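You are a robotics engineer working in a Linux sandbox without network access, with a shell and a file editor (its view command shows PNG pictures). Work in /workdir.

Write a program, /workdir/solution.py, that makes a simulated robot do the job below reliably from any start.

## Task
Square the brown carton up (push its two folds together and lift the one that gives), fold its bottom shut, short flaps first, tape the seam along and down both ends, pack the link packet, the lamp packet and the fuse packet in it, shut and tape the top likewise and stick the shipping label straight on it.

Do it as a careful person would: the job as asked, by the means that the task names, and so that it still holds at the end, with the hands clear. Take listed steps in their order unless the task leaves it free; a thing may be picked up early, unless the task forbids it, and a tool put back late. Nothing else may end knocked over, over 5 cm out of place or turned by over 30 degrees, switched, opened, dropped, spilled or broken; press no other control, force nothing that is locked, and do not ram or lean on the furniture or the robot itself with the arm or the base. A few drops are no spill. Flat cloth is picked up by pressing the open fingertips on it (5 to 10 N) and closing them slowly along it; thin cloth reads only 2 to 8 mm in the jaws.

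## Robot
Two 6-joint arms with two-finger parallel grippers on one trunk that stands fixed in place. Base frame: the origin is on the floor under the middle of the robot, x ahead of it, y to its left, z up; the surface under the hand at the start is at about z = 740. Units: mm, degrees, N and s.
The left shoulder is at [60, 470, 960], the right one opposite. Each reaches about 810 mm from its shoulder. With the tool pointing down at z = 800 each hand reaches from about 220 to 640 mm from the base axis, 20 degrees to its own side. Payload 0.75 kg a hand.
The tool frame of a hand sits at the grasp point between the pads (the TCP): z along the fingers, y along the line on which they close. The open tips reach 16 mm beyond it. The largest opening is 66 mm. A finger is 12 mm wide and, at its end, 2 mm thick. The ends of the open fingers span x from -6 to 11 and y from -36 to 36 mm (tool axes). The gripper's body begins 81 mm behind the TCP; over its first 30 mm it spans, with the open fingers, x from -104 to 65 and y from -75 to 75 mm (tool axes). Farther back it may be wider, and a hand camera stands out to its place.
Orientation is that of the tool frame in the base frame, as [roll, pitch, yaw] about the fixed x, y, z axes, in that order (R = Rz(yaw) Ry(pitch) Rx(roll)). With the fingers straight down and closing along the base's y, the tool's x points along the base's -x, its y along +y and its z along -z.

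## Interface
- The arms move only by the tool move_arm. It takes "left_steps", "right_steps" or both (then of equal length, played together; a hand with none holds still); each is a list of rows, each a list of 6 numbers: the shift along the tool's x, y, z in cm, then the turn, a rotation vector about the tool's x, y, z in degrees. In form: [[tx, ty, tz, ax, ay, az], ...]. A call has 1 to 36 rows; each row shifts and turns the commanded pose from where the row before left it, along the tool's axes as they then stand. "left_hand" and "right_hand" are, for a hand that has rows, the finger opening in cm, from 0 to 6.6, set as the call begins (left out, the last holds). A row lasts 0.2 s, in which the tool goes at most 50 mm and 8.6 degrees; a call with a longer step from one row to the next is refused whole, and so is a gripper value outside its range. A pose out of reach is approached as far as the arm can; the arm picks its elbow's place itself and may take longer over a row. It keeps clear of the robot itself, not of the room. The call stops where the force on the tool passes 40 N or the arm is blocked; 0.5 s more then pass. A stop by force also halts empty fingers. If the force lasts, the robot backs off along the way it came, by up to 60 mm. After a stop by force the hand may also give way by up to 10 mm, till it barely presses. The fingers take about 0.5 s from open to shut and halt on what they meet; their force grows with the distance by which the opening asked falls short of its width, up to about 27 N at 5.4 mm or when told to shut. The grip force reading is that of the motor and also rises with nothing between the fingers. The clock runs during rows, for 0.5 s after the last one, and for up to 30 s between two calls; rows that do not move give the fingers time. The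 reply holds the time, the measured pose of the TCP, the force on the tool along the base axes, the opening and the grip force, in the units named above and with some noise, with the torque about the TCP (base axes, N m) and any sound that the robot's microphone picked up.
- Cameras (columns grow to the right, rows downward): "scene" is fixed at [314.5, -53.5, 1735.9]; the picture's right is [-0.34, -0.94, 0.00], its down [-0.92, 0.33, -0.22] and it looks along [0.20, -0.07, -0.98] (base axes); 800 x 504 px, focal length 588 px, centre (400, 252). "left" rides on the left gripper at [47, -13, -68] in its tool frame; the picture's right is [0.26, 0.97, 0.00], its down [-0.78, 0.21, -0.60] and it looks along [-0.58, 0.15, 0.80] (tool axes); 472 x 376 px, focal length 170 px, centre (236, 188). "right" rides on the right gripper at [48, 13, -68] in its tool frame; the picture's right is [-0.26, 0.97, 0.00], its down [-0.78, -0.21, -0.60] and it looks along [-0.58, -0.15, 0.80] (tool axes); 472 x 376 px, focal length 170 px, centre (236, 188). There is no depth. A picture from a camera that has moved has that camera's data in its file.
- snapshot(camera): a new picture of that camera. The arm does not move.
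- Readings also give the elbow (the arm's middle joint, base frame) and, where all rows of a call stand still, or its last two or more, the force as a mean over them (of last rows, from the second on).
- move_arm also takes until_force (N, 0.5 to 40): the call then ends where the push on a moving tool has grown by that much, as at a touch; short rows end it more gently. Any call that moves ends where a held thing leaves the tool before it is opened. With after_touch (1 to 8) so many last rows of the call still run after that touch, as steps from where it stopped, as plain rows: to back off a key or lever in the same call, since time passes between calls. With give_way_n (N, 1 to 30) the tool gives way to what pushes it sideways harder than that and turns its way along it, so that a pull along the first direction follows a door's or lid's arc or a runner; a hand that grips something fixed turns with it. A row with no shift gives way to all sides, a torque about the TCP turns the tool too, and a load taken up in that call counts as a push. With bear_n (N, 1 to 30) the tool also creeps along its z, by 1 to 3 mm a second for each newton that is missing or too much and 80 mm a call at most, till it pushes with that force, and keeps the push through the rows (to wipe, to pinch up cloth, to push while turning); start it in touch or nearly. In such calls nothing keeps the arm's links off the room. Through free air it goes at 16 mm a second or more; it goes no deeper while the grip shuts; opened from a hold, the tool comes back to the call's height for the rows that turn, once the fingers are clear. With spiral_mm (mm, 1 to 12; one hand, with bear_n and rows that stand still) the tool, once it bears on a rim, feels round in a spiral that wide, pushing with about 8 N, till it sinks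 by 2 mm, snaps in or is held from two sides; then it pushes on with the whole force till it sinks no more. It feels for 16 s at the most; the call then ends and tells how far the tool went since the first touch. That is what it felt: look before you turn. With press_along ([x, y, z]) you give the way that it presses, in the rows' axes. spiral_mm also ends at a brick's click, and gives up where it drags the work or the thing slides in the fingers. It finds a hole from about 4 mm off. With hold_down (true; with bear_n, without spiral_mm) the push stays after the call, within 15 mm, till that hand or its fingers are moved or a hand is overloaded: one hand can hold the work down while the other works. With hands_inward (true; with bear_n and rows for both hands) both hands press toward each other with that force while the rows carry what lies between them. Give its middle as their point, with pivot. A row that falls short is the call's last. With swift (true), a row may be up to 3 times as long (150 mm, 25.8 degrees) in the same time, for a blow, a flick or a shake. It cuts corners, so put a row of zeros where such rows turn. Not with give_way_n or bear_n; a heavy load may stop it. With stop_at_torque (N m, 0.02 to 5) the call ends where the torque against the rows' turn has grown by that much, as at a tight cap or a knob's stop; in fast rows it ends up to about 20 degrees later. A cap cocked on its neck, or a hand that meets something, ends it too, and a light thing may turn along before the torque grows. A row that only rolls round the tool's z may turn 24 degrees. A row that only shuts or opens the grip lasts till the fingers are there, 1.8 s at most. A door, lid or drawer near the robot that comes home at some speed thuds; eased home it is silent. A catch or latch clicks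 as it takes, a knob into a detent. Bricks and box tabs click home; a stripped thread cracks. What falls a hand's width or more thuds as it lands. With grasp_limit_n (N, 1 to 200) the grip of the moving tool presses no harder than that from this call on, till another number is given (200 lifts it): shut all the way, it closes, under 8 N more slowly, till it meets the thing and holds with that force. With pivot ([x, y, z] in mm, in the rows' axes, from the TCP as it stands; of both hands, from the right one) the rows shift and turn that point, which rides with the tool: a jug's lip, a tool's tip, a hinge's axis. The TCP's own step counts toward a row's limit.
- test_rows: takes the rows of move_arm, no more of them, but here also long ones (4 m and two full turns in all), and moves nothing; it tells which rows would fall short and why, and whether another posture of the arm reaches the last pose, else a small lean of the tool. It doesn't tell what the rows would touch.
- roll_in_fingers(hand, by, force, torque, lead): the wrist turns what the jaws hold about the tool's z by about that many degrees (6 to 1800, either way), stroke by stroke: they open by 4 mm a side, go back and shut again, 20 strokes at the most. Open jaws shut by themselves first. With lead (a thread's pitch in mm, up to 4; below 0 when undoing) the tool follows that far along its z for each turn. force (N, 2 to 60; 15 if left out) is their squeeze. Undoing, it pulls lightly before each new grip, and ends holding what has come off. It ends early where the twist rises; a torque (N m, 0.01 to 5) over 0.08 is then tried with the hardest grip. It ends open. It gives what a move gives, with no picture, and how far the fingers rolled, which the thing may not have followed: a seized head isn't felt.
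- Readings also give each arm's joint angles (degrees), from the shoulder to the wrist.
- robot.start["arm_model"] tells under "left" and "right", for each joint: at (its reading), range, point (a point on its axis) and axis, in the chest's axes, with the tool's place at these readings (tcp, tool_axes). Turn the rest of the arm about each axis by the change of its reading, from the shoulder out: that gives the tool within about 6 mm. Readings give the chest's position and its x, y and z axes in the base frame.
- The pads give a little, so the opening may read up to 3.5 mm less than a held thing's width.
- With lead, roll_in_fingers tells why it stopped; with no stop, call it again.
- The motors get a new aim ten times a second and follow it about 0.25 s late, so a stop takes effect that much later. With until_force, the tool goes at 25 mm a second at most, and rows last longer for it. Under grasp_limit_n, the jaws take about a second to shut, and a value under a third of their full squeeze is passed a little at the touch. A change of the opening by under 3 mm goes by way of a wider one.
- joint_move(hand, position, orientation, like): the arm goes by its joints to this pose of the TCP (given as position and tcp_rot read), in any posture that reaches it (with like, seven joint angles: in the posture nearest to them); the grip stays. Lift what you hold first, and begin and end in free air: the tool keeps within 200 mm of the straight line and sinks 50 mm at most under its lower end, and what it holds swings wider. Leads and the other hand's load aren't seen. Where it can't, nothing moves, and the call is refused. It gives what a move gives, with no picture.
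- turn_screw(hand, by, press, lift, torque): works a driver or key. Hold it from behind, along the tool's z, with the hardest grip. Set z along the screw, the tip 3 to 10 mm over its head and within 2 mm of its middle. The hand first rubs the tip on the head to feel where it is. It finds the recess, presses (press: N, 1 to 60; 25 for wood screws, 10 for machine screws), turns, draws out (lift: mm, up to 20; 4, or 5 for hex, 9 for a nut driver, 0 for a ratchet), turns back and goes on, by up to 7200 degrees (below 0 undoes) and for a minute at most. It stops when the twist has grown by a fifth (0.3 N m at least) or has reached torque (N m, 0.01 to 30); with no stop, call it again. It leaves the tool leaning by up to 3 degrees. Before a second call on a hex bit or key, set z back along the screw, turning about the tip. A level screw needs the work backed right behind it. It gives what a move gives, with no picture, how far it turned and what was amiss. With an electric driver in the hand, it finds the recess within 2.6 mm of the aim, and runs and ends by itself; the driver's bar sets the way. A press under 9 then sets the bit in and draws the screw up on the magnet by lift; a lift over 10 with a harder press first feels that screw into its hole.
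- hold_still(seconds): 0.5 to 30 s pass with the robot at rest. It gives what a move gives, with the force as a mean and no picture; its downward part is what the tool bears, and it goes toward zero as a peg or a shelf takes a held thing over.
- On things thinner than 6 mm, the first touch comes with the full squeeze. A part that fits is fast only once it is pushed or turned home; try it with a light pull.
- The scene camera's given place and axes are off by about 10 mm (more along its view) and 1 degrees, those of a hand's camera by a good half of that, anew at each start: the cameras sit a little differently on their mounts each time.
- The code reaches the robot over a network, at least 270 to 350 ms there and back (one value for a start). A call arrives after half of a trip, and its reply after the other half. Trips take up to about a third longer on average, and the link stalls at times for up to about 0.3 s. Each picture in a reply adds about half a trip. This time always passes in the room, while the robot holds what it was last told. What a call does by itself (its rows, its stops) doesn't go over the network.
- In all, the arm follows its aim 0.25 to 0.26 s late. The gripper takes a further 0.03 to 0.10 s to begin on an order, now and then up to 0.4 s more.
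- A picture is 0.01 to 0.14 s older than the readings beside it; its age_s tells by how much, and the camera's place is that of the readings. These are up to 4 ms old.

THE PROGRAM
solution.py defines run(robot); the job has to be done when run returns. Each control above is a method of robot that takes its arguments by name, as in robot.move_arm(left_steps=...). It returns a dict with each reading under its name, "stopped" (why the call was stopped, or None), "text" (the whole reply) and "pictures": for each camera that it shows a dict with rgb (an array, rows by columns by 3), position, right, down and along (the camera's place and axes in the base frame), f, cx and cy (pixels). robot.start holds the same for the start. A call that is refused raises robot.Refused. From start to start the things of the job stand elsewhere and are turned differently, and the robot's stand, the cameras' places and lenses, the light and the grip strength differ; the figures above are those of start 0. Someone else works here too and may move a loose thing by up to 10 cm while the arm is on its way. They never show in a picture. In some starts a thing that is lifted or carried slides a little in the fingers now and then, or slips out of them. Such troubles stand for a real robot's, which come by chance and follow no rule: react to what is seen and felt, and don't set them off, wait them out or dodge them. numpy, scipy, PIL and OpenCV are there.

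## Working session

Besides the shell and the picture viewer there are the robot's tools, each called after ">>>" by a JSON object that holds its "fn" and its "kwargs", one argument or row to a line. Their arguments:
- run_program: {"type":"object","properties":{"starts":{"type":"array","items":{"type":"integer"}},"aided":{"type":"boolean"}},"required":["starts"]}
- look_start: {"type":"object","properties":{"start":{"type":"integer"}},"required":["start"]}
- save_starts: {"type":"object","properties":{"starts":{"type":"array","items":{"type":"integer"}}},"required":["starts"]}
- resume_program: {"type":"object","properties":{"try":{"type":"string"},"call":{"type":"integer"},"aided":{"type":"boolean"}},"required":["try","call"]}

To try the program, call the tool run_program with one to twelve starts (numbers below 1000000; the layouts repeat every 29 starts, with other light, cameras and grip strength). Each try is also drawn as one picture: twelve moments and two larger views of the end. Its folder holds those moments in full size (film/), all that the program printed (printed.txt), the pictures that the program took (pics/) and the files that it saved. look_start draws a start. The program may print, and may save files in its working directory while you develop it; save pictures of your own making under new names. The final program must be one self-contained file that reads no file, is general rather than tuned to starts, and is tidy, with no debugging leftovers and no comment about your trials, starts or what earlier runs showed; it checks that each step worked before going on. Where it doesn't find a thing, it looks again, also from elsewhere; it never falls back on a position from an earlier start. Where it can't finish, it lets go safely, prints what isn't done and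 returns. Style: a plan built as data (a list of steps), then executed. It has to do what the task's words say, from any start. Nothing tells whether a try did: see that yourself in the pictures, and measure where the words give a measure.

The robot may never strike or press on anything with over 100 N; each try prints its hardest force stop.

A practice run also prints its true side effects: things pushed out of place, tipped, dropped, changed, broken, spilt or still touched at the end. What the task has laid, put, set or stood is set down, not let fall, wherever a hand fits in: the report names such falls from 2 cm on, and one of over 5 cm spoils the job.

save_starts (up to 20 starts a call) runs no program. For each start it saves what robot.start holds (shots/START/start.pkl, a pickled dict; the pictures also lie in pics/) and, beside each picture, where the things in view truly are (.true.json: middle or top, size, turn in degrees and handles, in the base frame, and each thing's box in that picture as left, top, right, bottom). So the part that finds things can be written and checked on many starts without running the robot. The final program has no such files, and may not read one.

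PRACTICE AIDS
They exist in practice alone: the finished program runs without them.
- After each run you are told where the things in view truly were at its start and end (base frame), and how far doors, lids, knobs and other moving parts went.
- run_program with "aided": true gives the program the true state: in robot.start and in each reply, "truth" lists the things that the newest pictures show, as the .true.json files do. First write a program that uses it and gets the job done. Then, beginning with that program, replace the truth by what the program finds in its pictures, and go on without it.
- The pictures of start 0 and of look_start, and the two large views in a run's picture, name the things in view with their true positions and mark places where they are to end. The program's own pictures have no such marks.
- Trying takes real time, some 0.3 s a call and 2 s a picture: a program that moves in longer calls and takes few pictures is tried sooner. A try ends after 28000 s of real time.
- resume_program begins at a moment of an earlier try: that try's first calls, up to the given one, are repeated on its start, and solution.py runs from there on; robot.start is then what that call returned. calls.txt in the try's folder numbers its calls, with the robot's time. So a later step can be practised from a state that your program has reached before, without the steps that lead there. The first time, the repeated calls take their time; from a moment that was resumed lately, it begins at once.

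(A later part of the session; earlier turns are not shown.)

```bash
cd /workdir; cat src/j_tape.py src/k_label.py src/z_job.py
```

```text
# ---------------------------------------------------------------- taping

PIVOT, GUN_GRIP, GUN_HEAD = np.array([3.0, 0, 11]), np.array([-85.0, -17, 28]), 153 * X
# The roller's way in the rim's frame: x, z, the hand's lean, the way it pushes (0 is along x, 90 down), how hard,
# and how far the roller then yields toward the gun's back, as the handle cants between the pads.
OVER_THE_TOP = ((90, 85, 45, 0, 0, 0), (-40, 70, 40, 0, 0, 0), (-138, 40, 28, 0, 0, 0), (-138, 0, 18, 0, 0, 0))
UP_THE_FIRST_END = ((-128, -55, 9, 0, 0, 0), (-114, -55, 5, 0, 9.5, 32), (-114, -20, 9, 0, 9.5, 32),
                    (-114, 2, 13, 0, 9.5, 32), (-110, 11, 16, 35, 10, 31), (-100, 15, 18, 65, 11, 29),
                    (-82, 14, 20, 90, 12, 28))
ALONG_THE_SEAM = ((-50, 14, 26, 90, 12, 28), (101, 14, 33, 90, 11, 28), (123, 2, 40, 90, 0, 0),
                  (126, -6, 70, 180, 0, 0), (126, -11, 85, 180, 0, 0))
DOWN_THE_LAST_END = ((111, -14, 85, 180, 9.5, -25), (111, -59, 84, 180, 9.5, -25))
OFF_THE_BLADE = ((116, -52, 65, 180, 3, -20), (170, -45, 45, 180, 0, -20), (220, 40, 35, 180, 0, -20))


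def gun_in_hand(numbers):
    """The gun's pose in the tool, from its shifts along the tool's x and z and its turns about y and x."""
    across, along, swing, pry = numbers
    return pose(PIVOT + (across, 0, along), spin((pry, swing, 0)) @ np.column_stack([Z, Y, -X])) @ pose(-GUN_GRIP)


def raising(place, angle, tilt, up=0.0):
    """The tool on the gun's handle while that is raised by angle about the head; it swivels between the pads."""
    return on_table(*place, up) @ tips_at(at(about(GUN_HEAD, Y * angle), GUN_GRIP), tilted(tilt, 0), PIVOT)


def tape_seen(view, rim, points):
    """For each point in the rim's frame, whether the picture shows it more orange than the card to both sides."""
    across = np.outer((-10, 0, 10, -50, -42, -34, 34, 42, 50), Y)
    tone = sample(cv2.GaussianBlur(view.tone, (0, 0), 1.2), view.project(at(rim, np.array(points)[:, None] + across)))
    orange = tone[..., 0] - tone[..., 1]
    card = np.median(orange[:, 3:], 1)
    return (np.median(orange[:, :3], 1) > card + 0.16) & (card > 0.65)


class Taping(Folding):
    """Taping the upper end with the gun in the right hand, while the left one holds the carton."""

    def gauge_gun(self):
        """Look how the gun sits in the hand; gives by how much it has swung past the fingers' line."""
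        view = self.look("right")
        view.blockers = []

        def parts(numbers):
            return placed(GUN, self.right.now @ gun_in_hand(numbers))

        def merit(found):
            handle, roll, _, plate = (view.cover([part]) > 0 for part in parts(found[1]))
            return found[0] + view.votes("tape", None)[roll & ~plate & ~handle].sum() / 6000

        share, numbers = max((fit([view], lambda p: parts(p)[:2], (1, 5, swing, 0), (3, 3, 5, 1.5), "red tape", None,
                                  (14, 10, 7, 5, 4)) for swing in range(-37, 20, 7)), key=merit)
        if share < 0.2 or abs(self.right.opening - 22) > 4:
            raise Trouble("the gun does not sit right in the hand")
        self.right.held = placed(GUN, gun_in_hand(numbers))
        self.roller = pose(at(gun_in_hand(numbers * (1, 1, 1, 0)), (143, -51, 29)), spin(Y * numbers[2]))
        return numbers[2]

    def take_gun(self):
        """Raise the gun by its handle, and tilt the hand till its weight has swung it in line with the fingers."""
        def way():
            return [raising(self.places["gun"], *stop) for stop in (
                (0, 0, 75), (0, 0), (12, 0), (25, 0), (40, 5), (55, 14), (55, 20, 50))]

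        self.reach(right=shifted(way()[0], 50 * Z), right_hand=6.6)
        self.find("gun", hands=("right",))
        self.reach(right=way())
        self.move(right=way()[1], right_hand=5, speed=80)
        self.settle("right")
        self.grip(6, 200, right=0)
        if abs(self.right.opening - 22) > 3:
            raise Trouble("the gun's handle is not in the fingers")
        lift, self.taken["right"] = way()[2:], ("gun", self.places.pop("gun"))
        self.right.held = placed(GUN, gun_in_hand((1, 5, 0, 0)))
        self.move(right=lift, speed=90)
        tilt = 22
        for _ in range(4):
            self.move(right=tips_at((535, lift[-1][1, 3], TABLE + 300), tilted(tilt, 0)), rest=2)
            swing = self.gauge_gun()
            if swing > -7:
                return
            tilt = min(62, tilt - swing - 3)

    def put_gun_back(self):
        place, tilt = self.taken["right"][1], 26 + spin_of(self.roller)[1]
        self.right.spot = TIP
        way = [raising(place, *stop) for stop in ((64, tilt, 45), (64, tilt, -2), (56, 12, -2), (45, 0, -2),
                                                  (35, 0, -2), (25, 0, -2), (15, 0, -2), (7, 0, -2), (0, 0, -2))]
        self.reach(right=way)
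        self.move(right=way, speed=80, rest=1)
        self.let_go("right", 50)
        self.places["gun"] = place
        self.move(right=raising(place, 0, 0, 125), right_hand=6.6)
        self.find("gun", hands=("right",))

    def roller_poses(self, stops, offset=(0, 0, 0)):
        """Tool poses for the roller's stops; the gun leans more where the arm cannot hold it so steep."""
        def tool(x, z, lean, cant):
            roller = pose(np.add((x, 0, z), offset), spin(Y * lean) @ tilted(0, 90))
            return self.rim @ roller @ inv(shifted(self.roller, cant * Y))

        def reachable(x, z, lean, cant):
            leans = (a for a in range(lean, lean + 14) if self.right.postures(tool(x, z, a - 0.7, cant)))
            return tool(x, z, next(leans, lean), cant)

        return [reachable(*stop[:3], stop[5]) for stop in stops]

    def roll(self, stops, offset=(0, 0, 0), speed=35.0):
        """Take the roller through its stops while the left hand bears against it; gives how far off it ends."""
        pushes = np.array([self.bear(spin(Y * way) @ X, force) for *_, way, force, _ in stops])
        self.move(right=self.roller_poses(stops, offset), speed=speed, rest=1,
                  push={"right": pushes, "left": HOLD - pushes * (0.75, 0.75, 0)})
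        return (at(self.right.now, self.right.spot) - at(self.right.aimed, self.right.spot)) @ self.rim[:3, :3]

    def press_on(self, stop):
        """Press the roller on an end wall; gives the offset of its way at which it bears with the whole force."""
        offset, inward = np.zeros(3), spin(Y * stop[3]) @ X
        for _ in range(3):
            miss = self.roll([stop], offset)
            offset = offset + inward * max(miss @ inward, -3) - Y * 0.6 * (miss + offset)
            if miss @ inward < 7:
                break
        return offset + inward * 3 * self.strips[self.upper_end]

    def lay_tape(self):
        """Up the left end, along the seam and down the right end; the left hand makes way once the roller is on top."""
        self.reach(right=self.roller_poses(OVER_THE_TOP, 20 * Y)
                   + self.roller_poses(UP_THE_FIRST_END + ALONG_THE_SEAM + DOWN_THE_LAST_END))
        self.gauge_gun()
        self.move(right=self.roller_poses(OVER_THE_TOP, 20 * Y) + self.roller_poses(UP_THE_FIRST_END[:1]), speed=110)
        self.gauge_gun()
        self.right.spot = self.roller[:3, 3]
        self.roll(UP_THE_FIRST_END[:1])
        self.settle("right")
        offset = self.press_on(UP_THE_FIRST_END[1])
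        if self.roll(UP_THE_FIRST_END[2:], offset, 25)[0] < -20:
            raise Trouble("the roller does not get over the edge")
        self.move(push={"left": 0 * Z}, rest=1)
        self.move(left=[self.holding(90, 82, 16), self.holding(90, 20, 14)], speed=70)
        self.settle("left")
        self.move(left=self.holding(90, 20, -3), push={"left": [-4 * Z, HOLD]}, speed=30)
        self.roll(ALONG_THE_SEAM)
        self.roll(DOWN_THE_LAST_END[1:], self.press_on(DOWN_THE_LAST_END[0]), 22)
        self.roll(OFF_THE_BLADE, speed=90)
        self.strips[self.upper_end] += 1
        self.withdraw("left")

    def check_tape(self):
        """Each hand looks at its end wall; the seam may show in any picture."""
        self.reach(**{name: self.rim @ tips_at((side * 190, 0, 10), tilted(48, 90 + 90 * side))
                      for name, side in SIDE.items()}, left_hand=6.6, right_hand=6.6)
        self.locate(*HANDS, flaps=12)
        if min(self.flap(NEAR), self.flap(FAR)) < 72:
            raise Trouble("the flaps have come open")
        self.carton[FLAPS[self.upper_end]] = 90
        views, depths = self.views(*HANDS), (11, 26, 46)[:3 if self.strips[self.upper_end] < 2 else 2]
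        for view in views[1:]:
            if not tape_seen(view, self.rim, [(SIDE[view.name] * (LONG / 2 + CARD), 0, -d) for d in depths]).all():
                raise Trouble(f"tape is missing on the {view.name} end")
        seam = np.linspace((-90, 0, CARD), (90, 0, CARD), 10)
        seen = np.any([tape_seen(view, self.rim, seam) for view in views], 0)
        if not seen.all():
            self.park()
            if not (seen | tape_seen(self.look("scene"), self.rim, seam)).all():
                raise Trouble("tape is missing along the seam")


# ---------------------------------------------------------------- the label

LABEL_SPOT = pose((0, -35, CARD))       # in the rim's frame: along the seam, on the near half
LABEL_GRIP = -35 * X


def on_label(point, tilt, skew):
    """The tool with its pads above and below the label, in the label's frame; skew turns it in their plane."""
    return tips_at(point, tilted(tilt, 0, 90) @ spin(Y * skew))


def label_in_hand(skew, numbers):
    """The held label's pose in the tool, from how far it has slid along and across, drooped and turned."""
    along, across, droop, turn = numbers
    return (inv(on_label(0 * X, 90, skew)) @ pose(R=spin(Y * droop) @ spin(Z * turn))
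            @ pose((along, across, 0) - LABEL_GRIP))


class Labelling(Folding, Squaring):
    """The left hand peels the label off and lays it down; the right one presses it on."""

    def peeling_way(self, skew):
        T = on_table(*self.places["label"], FEEDER_TOP)
        return [T @ on_label((x, 0, z), 68, skew) for x, z in ((-100, 35), (-68, 3), (-35, -2), (-65, 0), (-135, 12))]

    def laying_way(self, skew, sits=(0, 0, 0, 0)):
        """Down along an arc about the label's far end, which touches first."""
        along, across, _, turn = sits
        T = self.rim @ LABEL_SPOT @ pose((50, -across, 0), spin(-Z * turn))
        return [T @ on_label(spin(Y * angle) @ -X * (84 + along) + up * Z, 52, skew)
                for angle, up in ((46, 25), (46, 0), (35, 0), (20, 0), (10, 0), (3, 0))]

    def gauge_label(self, skew):
        """Look how the label sits in the left hand."""
        share, sits = best_fit(self.views("right"), lambda p: [(LABEL, self.left.now @ label_in_hand(skew, p))],
                               [(0, 0, 8, turn) for turn in (0, -12, 12)], (4, 6, 5, 8), "white", None, (14, 9, 5, 3))
        if share < 0.2:
            raise Trouble("the label is not in the fingers")
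        return sits

    def label_skew(self):
        """The least by which the hand must take the label askew in order to reach it."""
        for skew in sorted(range(-25, 46, 5), key=abs):
            if self.left.entry([shifted(tool, (10, -10, 0)) for tool in self.peeling_way(skew)]) is not None:
                return skew
        raise Trouble("the label is out of reach")

    def peel_label(self):
        self.park()
        self.find("label")
        skew = self.label_skew()
        if abs(skew) > 5:
            self.stations["labelling"] = self.stations["taping"] + skew * Z
            self.stand("labelling", 90)
            self.park()
        self.reach(left=self.peeling_way(skew), left_hand=6.6)
        self.find("label", hands=("left",))
        way = self.peeling_way(skew)
        self.reach(left=way)
        self.move(left=way[1], left_hand=2.4, speed=60)
        self.settle("left")
        self.move(left=way[2], speed=40)
        self.settle("left")
        self.grip(5, 200, left=0)
        self.taken["left"] = ("label", skew)
        self.move(left=way[3:], speed=40)
        self.left.held = [(LABEL, label_in_hand(skew, (0, 0, 8, 0)))]

    def stick_label(self):
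        def dab(x, z=0.0):
            return self.rim @ LABEL_SPOT @ tips_at((x, 0, z), tilted(25, 180), HEEL)

        if "left" not in self.taken:
            self.peel_label()
        skew = self.taken["left"][1]
        self.reach(right=[dab(125, 45), dab(-40)], right_hand=6.6)
        self.locate("right")
        self.reach(left=self.laying_way(skew))
        self.settle("left")
        way = self.laying_way(skew, self.gauge_label(skew))
        self.move(left=way[0], speed=40)
        self.settle("left")
        self.move(left=way[1:], speed=40, rest=1)
        self.move(right=dab(20, 22), right_hand=3)
        self.move(right=dab(20), push={"right": -8 * Z}, speed=40, rest=2)
        self.let_go("left", 6)
        self.move(left=shifted(way[-1], self.bear(X, -30)), speed=30)
        self.move(left=shifted(way[-1], self.bear(X, -110) + 70 * Z))
        places = (20, 0, -20, -40, 40)
        self.move(right=[dab(x, z) for x in places for z in (12, 0, 0, 12)][3:], speed=60,
                  push={"right": [-force * Z for _ in places for force in (0, 3, 9, 0)][3:]})
        self.move(right=dab(110, 70), right_hand=6.6)

    def check_label(self):
        self.park("left")
        self.locate("right")
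        share, (along, across, turn) = fit(
            self.views("right"), lambda p: [(LABEL, self.rim @ LABEL_SPOT @ pose((*p[:2], 0), spin(Z * p[2])))],
            (0, 0, 0), (12, 12, 8), "white", None, (16, 10, 5, 3))
        if share < 0.4 or abs(turn) > 8 or max(abs(along) - 35, -across) > 12:
            raise Trouble("the label does not lie straight on the carton")


# ---------------------------------------------------------------- the job

class Job(Packing, Taping, Labelling):
    def __init__(self, robot):
        super().__init__(robot)
        self.stations, self.squeezes = {}, 0
        self.packed, self.roller, self.strips = [], np.eye(4), collections.Counter()

    def recover(self):
        """After a mishap: put down what is held and bring the hands clear."""
        for hand, arm in self.arms.items():
            name = self.taken.get(hand, [None])[0]
            if name != "label" and arm.opening < 12 and name:
                self.let_go(hand, 30)
            elif not name and self.carton is not None:
                self.grip(**{hand: min(66, arm.opening + 20)})
        self.withdraw(*HANDS)
        for hand, (name, place) in list(self.taken.items()):
            if name in PACKETS:
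                self.set_packet(name, hand, place)
            elif name == "gun":
                self.put_gun_back()
        self.park()


# A step's actions, each with its arguments, are begun again from the first one if any of them fails.
Step = collections.namedtuple("Step", "what actions tries", defaults=(4,))
SHUT_AND_TAPE = [(Job.fold_shorts,), (Job.fold_longs,), (Job.take_gun,), (Job.lay_tape,), (Job.put_gun_back,),
                 (Job.check_tape,)]
PLAN = [
    Step("look the table over", [(Job.survey,), (Job.choose_stations,)]),
    Step("lay the packets aside", [(Job.make_room,)]),
    Step("square the carton up", [(Job.square,)], tries=6),
    Step("shut and tape its bottom", [(Job.stand, "taping", -90), *SHUT_AND_TAPE], tries=5),
    Step("turn it over", [(Job.stand, "packing", 90)]),
    *(Step(f"pack the {name} packet", [(Job.stand, "packing", 90), (Job.pack, name)]) for name in PACKETS),
    Step("shut and tape its top", [(Job.stand, "taping", 90), *SHUT_AND_TAPE], tries=5),
    Step("stick the label on", [(Job.stick_label,)]),
    Step("see that the label is straight", [(Job.check_label,)], tries=2),
    Step("bring the hands clear", [(Job.park,)]),
]


def attempt(job, step):
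    """Try a step till it has worked; gives whether it has."""
    for _ in range(step.tries):
        try:
            for action, *arguments in step.actions:
                action(job, *arguments)
            return True
        except (Trouble, job.robot.Refused) as error:
            print(f"Trying to {step.what}: {error}.")
        for _ in range(2):
            with contextlib.suppress(Trouble, job.robot.Refused):
                job.recover()
                break
    return False


def run(robot):
    job = Job(robot)
    for done, step in enumerate(PLAN):
        if not attempt(job, step):
            print("Not done: " + "; ".join(rest.what for rest in PLAN[done:]) + ".")
            return
    print("The carton is packed, taped and labelled.")
```

```bash
cd /workdir; cat src/c_vision.py; cat dev/dry.py | head -70; cat dev/lg.sh dev/tc.sh dev/ed.py
```

```text
# ---------------------------------------------------------------- seeing

# Colours as (log red/green, log blue/green), less those of the blue table: pale end, deep end, spread.
COLOURS = {"table": ((0.0, 0.0), (-0.01, 0.01), 0.15), "grey": ((0.2, -0.21), (0.21, -0.22), 0.12),
           "card": ((0.38, -0.49), (0.43, -0.57), 0.145), "tape": ((0.52, -0.78), (0.66, -1.25), 0.125),
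           "fuse": ((0.65, -0.7), (0.77, -0.9), 0.13), "lamp": ((0.35, -1.0), (0.39, -2.0), 0.17),
           "link": ((0.58, 0.13), (0.9, 0.45), 0.22), "red": ((0.85, -0.22), (1.7, -0.42), 0.22)}


def camera_pose(picture):
    return pose(picture["position"], aim(picture["along"], x=np.array(picture["right"])))


def sample(image, pixels):
    pixels = np.clip(np.nan_to_num(pixels, nan=-9), -9, 9999).astype(np.float32)
    return cv2.remap(image, pixels[..., 0], pixels[..., 1], cv2.INTER_LINEAR, borderMode=cv2.BORDER_CONSTANT)


class View:
    """A picture, its camera, and what colour each pixel has."""

    def __init__(self, name, picture, balance=None):
        self.name = name
        self.rgb = picture["rgb"].astype(np.float32)
        self.f, self.centre = picture["f"], np.array([picture["cx"], picture["cy"]]) - 0.5
        self.size = np.array(self.rgb.shape[1::-1])
        self.given = self.camera = camera_pose(picture)
        self.q, self.blockers, self.maps = None, [], {}
        log = np.log(cv2.GaussianBlur(self.rgb, (0, 0), 0.7) + 4)
        tone = np.dstack([log[..., 0] - log[..., 1], log[..., 2] - log[..., 1], log.max(2)])
        self.balance = np.array([-0.16, 0.15, 4.65]) if balance is None else balance
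        for spread in (0.16, 0.08, 0.05):
            blue = (np.linalg.norm(tone[..., :2] - self.balance[:2], axis=2) < spread) & (tone[..., 2] > 3.9)
            if blue.sum() > 3000:
                self.balance = np.median(tone[blue], 0)
        self.tone = (tone - self.balance).astype(np.float32)

    def shows(self, kinds):
        """For each pixel, from 0 to 1, how much it looks like any of the kinds named."""
        if kinds not in self.maps:
            light = self.tone[..., 2]
            if " " in kinds:
                value = np.max([self.shows(kind) for kind in kinds.split()], 0)
            elif kinds == "white":
                value = self.shows("grey") * np.clip((light - 0.1) / 0.15, 0, 1)
            elif kinds == "dark":
                value = np.clip((-light - 0.35) / 0.2, 0, 1) * (1 - self.shows("card tape link"))
            else:
                pale, deep, spread = map(np.float32, COLOURS[kinds])
                colour, run = self.tone[..., :2] - pale, deep - pale
                off = np.linalg.norm(colour - np.clip(colour @ run / (run @ run), 0, 1)[..., None] * run, axis=2)
                value = np.clip(2.5 - 2 * off / spread, 0, 1) * np.clip((light + 1.7) / 0.3, 0, 1)
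            self.maps[kinds] = value.astype(np.float32)
        return self.maps[kinds]

    def project(self, points, camera=None):
        p = at(inv(self.camera if camera is None else camera), points)
        return p[..., :2] / np.maximum(p[..., 2:], 1e-3) * self.f + self.centre

    def rays(self, pixels):
        flat = np.column_stack([(pixels - self.centre) / self.f, np.ones(len(pixels))])
        return unit(flat) @ self.camera[:3, :3].T

    def holds(self, pixels, margin=3):
        return ((pixels > margin) & (pixels < self.size - 1 - margin)).all(-1)

    def cover(self, parts, scale=1):
        """The pixels that the parts cover, in a picture so many times smaller."""
        mask, back = np.zeros(self.size[::-1] // scale, np.uint8), inv(self.camera)
        for solid, T in parts:
            points = at(back @ T, solid.points)
            if points[:, 2].min() < 15:
                points = at(back @ T, solid.skin)
                points = points[points[:, 2] > 15]
            if len(points) > 2:
                pixels = (points[:, :2] / points[:, 2:] * self.f + self.centre + 0.5) / scale - 0.5
                cv2.fillConvexPoly(mask, cv2.convexHull(np.int32(pixels * 16)), 1, shift=4)
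        return mask

    def votes(self, kinds, against):
        """For each pixel, from -1 to 1, how it speaks for the kinds; 0 where an arm is in the way."""
        if "free" not in self.maps:
            self.maps["free"] = 1 - np.float32(self.cover(self.blockers))
        return (self.shows(kinds) - (self.shows(against) if against else 1 - self.shows(kinds))) * self.maps["free"]

    def outline(self, parts, spacing=5.0):
        """Points on the outline of the parts: part index, place on it, pixel and outward normal."""
        eye, rows = self.camera[:3, 3], [np.zeros((0, 13))]
        for i, (solid, T) in enumerate(parts):
            for a, b in solid.outline(at(inv(T), eye)):
                n = max(1, int(np.linalg.norm(b - a) / spacing))
                local = a + (b - a) * ((np.arange(n) + 0.5) / n)[:, None]
                inner = local + 0.01 * (solid.points.mean(0) - local)
                rows.append(np.column_stack([np.full(n, i), local, at(T, local),
                                             at(T, local + unit(b - a)), at(T, inner)]))
        rows = np.vstack(rows)
        rows = rows[self.holds(self.project(rows[:, 4:7]))]
        pixel, onward, inner = (self.project(rows[:, k:k + 3]) for k in (4, 7, 10))
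        normal = unit(onward - pixel)[:, ::-1] * (1, -1)
        normal *= -np.sign(((inner - pixel) * normal).sum(1))[:, None]
        clear = np.ones(len(rows), bool)
        for out in (0.3, 3.0):
            clear &= np.isinf(cast(parts, eye, self.rays(pixel + out * normal)))
        if self.blockers:
            away = np.linalg.norm(rows[:, 4:7] - eye, axis=1)
            for out in (-4.0, 4.0):
                clear &= cast(self.blockers, eye, self.rays(pixel + out * normal)) > away
        return rows[clear, 0].astype(int), rows[clear, 1:4], pixel[clear], normal[clear]

    def marks(self, parts, inside, outside, reach, spacing=5.0):
        """Where the outline is really seen, within reach pixels: like outline, with the share found."""
        index, local, pixel, normal = self.outline(parts, spacing)
        if not len(index):
            return index, local, pixel, normal, 0
        along = np.arange(-reach - 4, reach + 4.1, 0.5)
        line = pixel[:, None] + along[None, :, None] * normal[:, None]
        own = sample(self.shows(inside), line)
        other = sample(self.shows(outside) if outside else 1 - self.shows(inside), line)
        k = np.arange(8, len(along) - 8)
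        step = np.mean([other[:, k + j] - other[:, k - j] for j in range(1, 7)], 0)
        score = np.minimum(step, np.max([own[:, k - j] for j in range(3, 9)], 0)) - 0.15 * abs(along[k]) / reach
        shift, found = along[k[score.argmax(1)]], score.max(1) > 0.45
        for _ in range(2):
            strip = sample(self.rgb, pixel[:, None] + (shift[:, None] + np.arange(-2.5, 2.6, 0.5))[..., None] * normal[:, None])
            if inside != "white":
                strip = strip - strip.mean(2, keepdims=True)
            change = strip[:, -1:] - strip[:, :1]
            share = ((strip - strip[:, :1]) * change).sum(2) / ((change ** 2).sum(2) + 1e-3)
            shift = shift + np.clip(2.75 - 0.5 * share.sum(1), -1, 1)
        seen = pixel + shift[:, None] * normal
        found &= self.holds(seen)
        return index[found], local[found], seen[found], normal[found], len(found)


def misses(view, poses, marks, camera=None):
    """Pixels by which the marked outline points miss where they were seen."""
    index, local, seen, normal, _ = marks
    T = np.asarray(poses)[index]
    points = np.einsum("nij,nj->ni", T[:, :3, :3], local) + T[:, :3, 3]
    return ((view.project(points, camera) - seen) * normal).sum(1)


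def robust(residual, x, scale, rounds=4):
    """Gauss-Newton steps on pixel misses that heed outliers little; x is in units of its spread."""
    for _ in range(rounds):
        miss = residual(x)
        J = np.column_stack([(residual(x + 1e-3 * e) - miss) * 1e3 for e in np.eye(len(x))])
        weight = 0.15 / scale ** 2 / (1 + (miss / scale) ** 2)
        x = x - np.linalg.solve(J.T @ (J * weight[:, None]) + np.eye(len(x)), J.T @ (weight * miss) + x)
    return x


def fit(views, build, guess, spread, inside, outside="table", reaches=(8, 5, 3)):
    """Fit a model's numbers to its outline; gives the share of the outline that agrees, and them."""
    guess, spread = np.asarray(guess, float), np.asarray(spread, float)
    x = np.zeros(len(guess))
    for reach in reaches:
        marks = [view.marks(build(guess + x * spread), inside, outside, reach) for view in views]

        def residual(x, marks=marks):
            poses = [T for _, T in build(guess + x * spread)]
            return np.concatenate([misses(view, poses, m) for view, m in zip(views, marks)])
        x = robust(residual, x, reach / 4, 3)
    return (abs(residual(x)) < 1.5).sum() / max(40, sum(m[-1] for m in marks)), guess + x * spread


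def best_fit(views, build, guesses, *how):
    return max((fit(views, build, guess, *how) for guess in guesses), key=lambda found: found[0])


def climb(score, guess, spread):
    """The numbers near a guess that score best."""
    guess, spread = np.asarray(guess, float), np.asarray(spread, float)
    x, best = np.zeros(len(guess)), score(guess)
    for step in (1.0, 1.0, 0.5, 0.5, 0.25, 0.25, 0.12, 0.12):
        for move in np.eye(len(x))[spread > 0] * step:
            for way in (move, -move):
                while (tried := score(guess + (x + way) * spread) - 0.002 * abs(x + way).sum()) > best:
                    x, best = x + way, tried
    return guess + x * spread


def align(views, build, guess, spread, inside, outside):
    """Bring a model's numbers near their true values by what it covers in the pictures."""
    votes = [cv2.resize(view.votes(inside, outside), view.size // 2, interpolation=cv2.INTER_AREA)
             / (view.cover(build(guess), 2).sum() + 200.0) for view in views]

    def score(numbers):
        parts = build(numbers)
        return sum(vote[view.cover(parts, 2) > 0].sum() for view, vote in zip(views, votes))

    return climb(score, guess, spread)


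def search(views, kinds, height, shape, yaws, area, against="table"):
    """Places and turns on the table at which a flat shape, given as polygons, fits a colour: the best first."""
    cell = 4.0
    xs, ys = np.arange(*area[0], cell), np.arange(*area[1], cell)
    grid = np.stack(np.broadcast_arrays(xs[None, :], ys[:, None], TABLE + height), -1)
    votes = np.array([sample(view.votes(kinds, against), view.project(grid)) for view in views])
    evidence = (votes.sum(0) / np.maximum(abs(votes).sum(0), 1)).astype(np.float32)
    half = int(max(np.linalg.norm(p, axis=1).max() for p in shape) / cell) + 5
    scores = []
    for yaw in yaws:
        stamp = np.zeros((2 * half + 1, 2 * half + 1), np.float32)
        for polygon in shape:
            cv2.fillPoly(stamp, [np.int32((polygon @ spin(Z * yaw)[:2, :2].T / cell + half) * 16)], 1, shift=4)
        rim = cv2.dilate(stamp, np.ones((7, 7))) - stamp
        scores.append(cv2.filter2D(evidence, -1, 0.6 * stamp / stamp.sum() - 0.4 * rim / rim.sum(),
                                   borderType=cv2.BORDER_CONSTANT))
    scores, found = np.array(scores), []
    for _ in range(3):
        turn, row, column = np.unravel_index(scores.argmax(), scores.shape)
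        found.append(np.array([xs[column], ys[row], yaws[turn]]))
        scores[:, np.linalg.norm(grid - grid[row, column], axis=2) < 70] = -1
    return found


def oblong(xs, ys):
    return np.array([(xs[0], ys[0]), (xs[1], ys[0]), (xs[1], ys[1]), (xs[0], ys[1])], float)


"""python dev/dry.py LAYOUTS... : run the plan on an ideal kinematic robot with ideal eyes"""
import sys,os
sys.path.insert(0,'/workdir/dev')
import lib
from lib import *
lib.DRY=True
def layout(k):
    f=f'/workdir/ck/layout{k}.pkl'
    if not os.path.exists(f):
        s0=pickle.load(open(f'/workdir/shots/{k}/start.pkl','rb')); T={}
        for g in glob.glob(f'/workdir/shots/{k}/pics/*.true.json'): T.update({t['name'].replace('brown carton ',''):t for t in json.load(open(g))['things']})
        P=lambda n,a=0:np.r_[T[n]['centre'][:2],T[n]['yaw']+a]
        pl={n:P(n+' packet') for n in PACKETS}; pl['label']=P('shipping label',90); V=[View('scene',s0['pictures']['scene'])]
        pl['gun']=P('red tape gun') if 'red tape gun' in T else {1:np.r_[480,-470,10.],6:np.r_[464,-506,10.]}.get(k,find_gun(V)[1])
        c=true_state(T,flat_state(find_flat(V))); tb=search(V,"table",0,[oblong((0,400),(-800,0))],np.arange(-12,13,2),((100,700),(-560,560)),"grey")[0]
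        pickle.dump((pl,c[:3],tb),open(f,'wb'))
    return pickle.load(open(f,'rb'))
class Fake:
    Refused=KeyError; truth={}
    def __init__(s,k): s.start=pickle.load(open(f'/workdir/shots/{k}/start.pkl','rb')); s.n=0; s.last={'time_s':0}; s.L=layout(k)
    def __getattr__(s,k):
        def f(**kw):
            s.n+=1; s.last['time_s']+=.9+.2*max([len(v) for n,v in kw.items() if n.endswith('_steps')]+[0])
            for h in HANDS:
                if h+'_hand' in kw:
                    w=kw[h+'_hand']*10; a=s.b.arms[h]
                    for n,p in s.b.places.items():
                        if w==0 and clearance(placed(fingers(0),a.aimed),parts_of(n,p))<0: w={'gun':21.7,'label':0}.get(n) if n not in PACKETS else PACKETS[n][0]-1
                    a.opening=w
            return {}
        return f
def take(b,r):
    for a in b.arms.values(): a.q=a.goal.copy()
    if abs(b.right.push[1])>15: b.right.q=b.right.solve(shifted(b.right.now,12*Y),b.right.q)
    if b.right.push.any(): b.sounds+=['rip']*6+['snap']
def survey(b):
    pl,c,tb=b.robot.L; b.places={k:v.copy() for k,v in pl.items()}; b.carton=flat_state(c); b.table=on_table(*tb); b.scene=np.eye(4); b.park()
Body.take=take; Bench.find=lambda *a,**k:None; Bench.locate=lambda *a,**k:0.; PLAN[0].actions[0]=(survey,)
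Job.seen_inside=lambda b,n:n not in b.places and not b.taken
_room=Body.room; _swing=Body.swing
def room(b,*a): r=_room(b,*a); b._r.append(r); return r
def swing(b,*a,**k):
    b._r=[]; _swing(b,*a,**k)
    if max(b._r)<0 or len(b._r)>16: print('   route',who(),len(b._r),round(max(b._r)))
Body.room=room; Body.swing=swing
_set=Job.set_packet
def setp(b,n,h,p): print('  ',n,h[0],round(np.degrees(np.arccos(-b.arms[h].aimed[2,2].clip(-1,1)))),p.round(),end=''); _set(b,n,h,p)
Job.set_packet=setp
if os.path.exists('/workdir/dev/dry_more.py'): exec(open('/workdir/dev/dry_more.py').read())
def go(r,last=None):
    b=r.b=Job(r); t=time.time()
    for i,step in enumerate(PLAN[:last]):
        try:
            for f,*a in step.actions: f(b,*a)
        except Trouble as e:
            import traceback; print(' FAIL',step.what,e,[f'{f.name}:{f.lineno}' for f in traceback.extract_tb(e.__traceback__)][1:4]); return False
    print(' ok',r.n,'calls',round(r.last['time_s']),'s cpu',round(time.time()-t),[v[:2].round().tolist() for v in b.stations.values()]); report(); return True
if __name__=='__main__':
    for k in sys.argv[2:] or range(19):
        r=Fake(int(k)); print(k,r.L[2],end=''); go(r,int(sys.argv[1]))
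#!/bin/bash
# lg.sh RUN FROMPATTERN [TOPATTERN]
sed -n "/$2/,/${3:-zzzz}/p" /workdir/runs/$1/log.txt | sed -E 's/ +/ /g; s/\. / /g; s/\.\]/]/g; s/\[ /[/g; s/ \]/]/g; s/-0([] ])/0\1/g' | cut -c1-170
#!/bin/bash
# tc.sh RUN FROM TO : trace lines
awk -v a=$2 -v b=$3 '{n=substr($1,2)+0} n>=a && n<=b' /workdir/runs/$1/trace.txt | sed -E 's/ +/ /g; s/\[ /[/g; s/-0([] ])/0\1/g'
def sub(f,a,b,n=1):
    f='/workdir/'+(f if '/' in f else [g for g in __import__('glob').glob('src/'+f+'*')][0])
    s=open(f).read(); assert s.count(a)>=1,(f,a); assert n==0 or s.count(a)==1,('many',f,a); open(f,'w').write(s.replace(a,b))
```

```bash
cd /workdir; dev/tc.sh 054_start9 425 492 | cut -c1-170
```

```text
[426] fold_near:135 l [275 -146 928] e[0 -2 -1] F[1 -13 -2] w0 
[427] fold_near:136 l [295 -146 899] e[2 0 2] F[-2 10 2] w0 
[428] settle:418 l [294 -147 896] e[1 -1 -1] F[0 -3 2] w0 
[429] fold_near:139 l [339 -154 847] e[-4 -2 1] F[-2 6 6] w0 
[430] fold_near:141 l [361 -162 866] e[-8 -7 4] F[-4 11 3] w0 
[431] settle:418 l [364 -160 864] e[-6 -5 2] F[1 -14 -1] w0 
[432] settle:418 l [367 -156 862] e[-3 -1 0] F[2 -14 -2] w0 
[433] fold_near:143 l [371 -152 845] e[1 3 -1] F[-2 3 9] w0 
[434] fold_near:144 l [371 -152 845] e[1 3 -1] F[-2 2 19] w0 r [378 -190 845] e[0 -1 0] F[-1 0 -2] w0 
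[435] fold_near:145 r [338 -329 929] e[1 1 -1] F[4 2 -2] w66 
[438] take_gun:65 r [423 -512 888] e[0 2 0] F[-5 1 0] w66 
[441] take_gun:67 r [424 -513 840] e[2 0 2] F[1 -1 2] w66 
[442] take_gun:68 r [424 -513 764] e[1 0 1] F[2 0 2] w50 
[443] take_gun:70 r [423 -513 763] e[1 0 0] F[-1 0 -1] w22 
[444] take_gun:75 r [547 -500 988] e[-1 0 -7] F[2 0 -8] w22 
[445] take_gun:78 r [534 -500 1031] e[-1 -1 -9] F[2 1 -7] w22 
[447] take_gun:78 r [536 -499 1031] e[1 1 -9] F[8 -1 -3] w22 
[449] lay_tape:127 r [358 -411 1107] e[1 -2 -4] F[6 -2 -2] w22 
[451] lay_tape:130 r [365 -55 1012] e[0 -1 -4] F[-7 -8 -8] w22 
[453] roll:111 l [373 -152 845] e[3 3 -1] F[1 -3 14] w0 r [368 -56 781] e[-1 -3 -3] F[-7 -9 -8] w22 
[455] settle:418 r [366 -53 783] e[-2 -1 -2] F[-2 -2 -8] w22 
[456] roll:111 l [374 -150 845] e[4 5 -1] F[-1 -14 16] w0 r [364 -95 779] e[0 3 -3] F[9 21 0] w24 rip
[458] roll:111 l [356 -161 845] e[-13 -6 -1] F[-2 -6 11] w0 r [362 -121 842] e[-1 1 -2] F[5 5 4] w23 snap, rip, rip, rip
[460] lay_tape:138 l [364 -157 846] e[-6 -2 0] F[-1 -3 -4] w0 
[461] lay_tape:139 l [318 -142 849] e[8 6 -11] F[3 -11 -5] w0 
[462] settle:418 l [316 -144 861] e[6 5 1] F[1 -7 -4] w0 
[463] settle:418 l [311 -148 862] e[1 0 2] F[1 -7 -2] w0 
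[464] lay_tape:141 l [309 -149 843] e[-1 0 0] F[-1 2 15] w0 
[466] roll:111 l [309 -149 843] e[-1 -1 0] F[0 0 9] w0 r [351 -307 825] e[4 -1 -4] F[-4 4 -1] w22 
[468] roll:111 l [294 -157 843] e[-16 -8 0] F[1 -4 6] w0 r [350 -284 847] e[1 5 -4] F[3 -6 -9] w23 rip
[470] roll:111 l [295 -156 843] e[-15 -8 0] F[0 -3 9] w0 r [350 -281 803] e[2 2 -2] F[-1 -5 -1] w23 rip, snap, rip
[472] roll:111 l [295 -153 843] e[-15 -5 0] F[-1 2 9] w0 r [342 -385 893] e[1 -2 2] F[-2 0 -8] w23 snap
[474] withdraw:422 l [312 -150 848] e[2 -2 5] F[1 -6 -3] w0 
[475] withdraw:428 l [286 -142 923] e[-2 -1 1] F[1 -2 -4] w0 
[476] put_gun_back:89 r [581 -495 1001] e[-2 1 -5] F[-8 0 -6] w22 
[477] put_gun_back:90 r [425 -514 764] e[2 0 3] F[0 0 7] w22 
[478] let_go:35 r [424 -514 764] e[1 0 3] F[-2 0 1] w50 
[479] put_gun_back:93 r [425 -515 887] e[2 -1 -1] F[0 0 -3] w66 
[482] check_tape:150 l [375 7 849] e[1 -2 0] F[4 -4 -4] w66 r [343 -370 849] e[1 -1 0] F[2 0 2] w66 
[489] park:328 l [326 378 1005] e[1 -2 1] F[5 -2 1] w66 r [327 -559 1005] e[2 1 1] F[1 0 -4] w66 
[491] recover:16 l [325 378 1005] e[0 -2 1] F[0 0 1] w66 
[492] recover:16 r [327 -559 1007] e[2 1 3] F[-1 0 0] w66 
```

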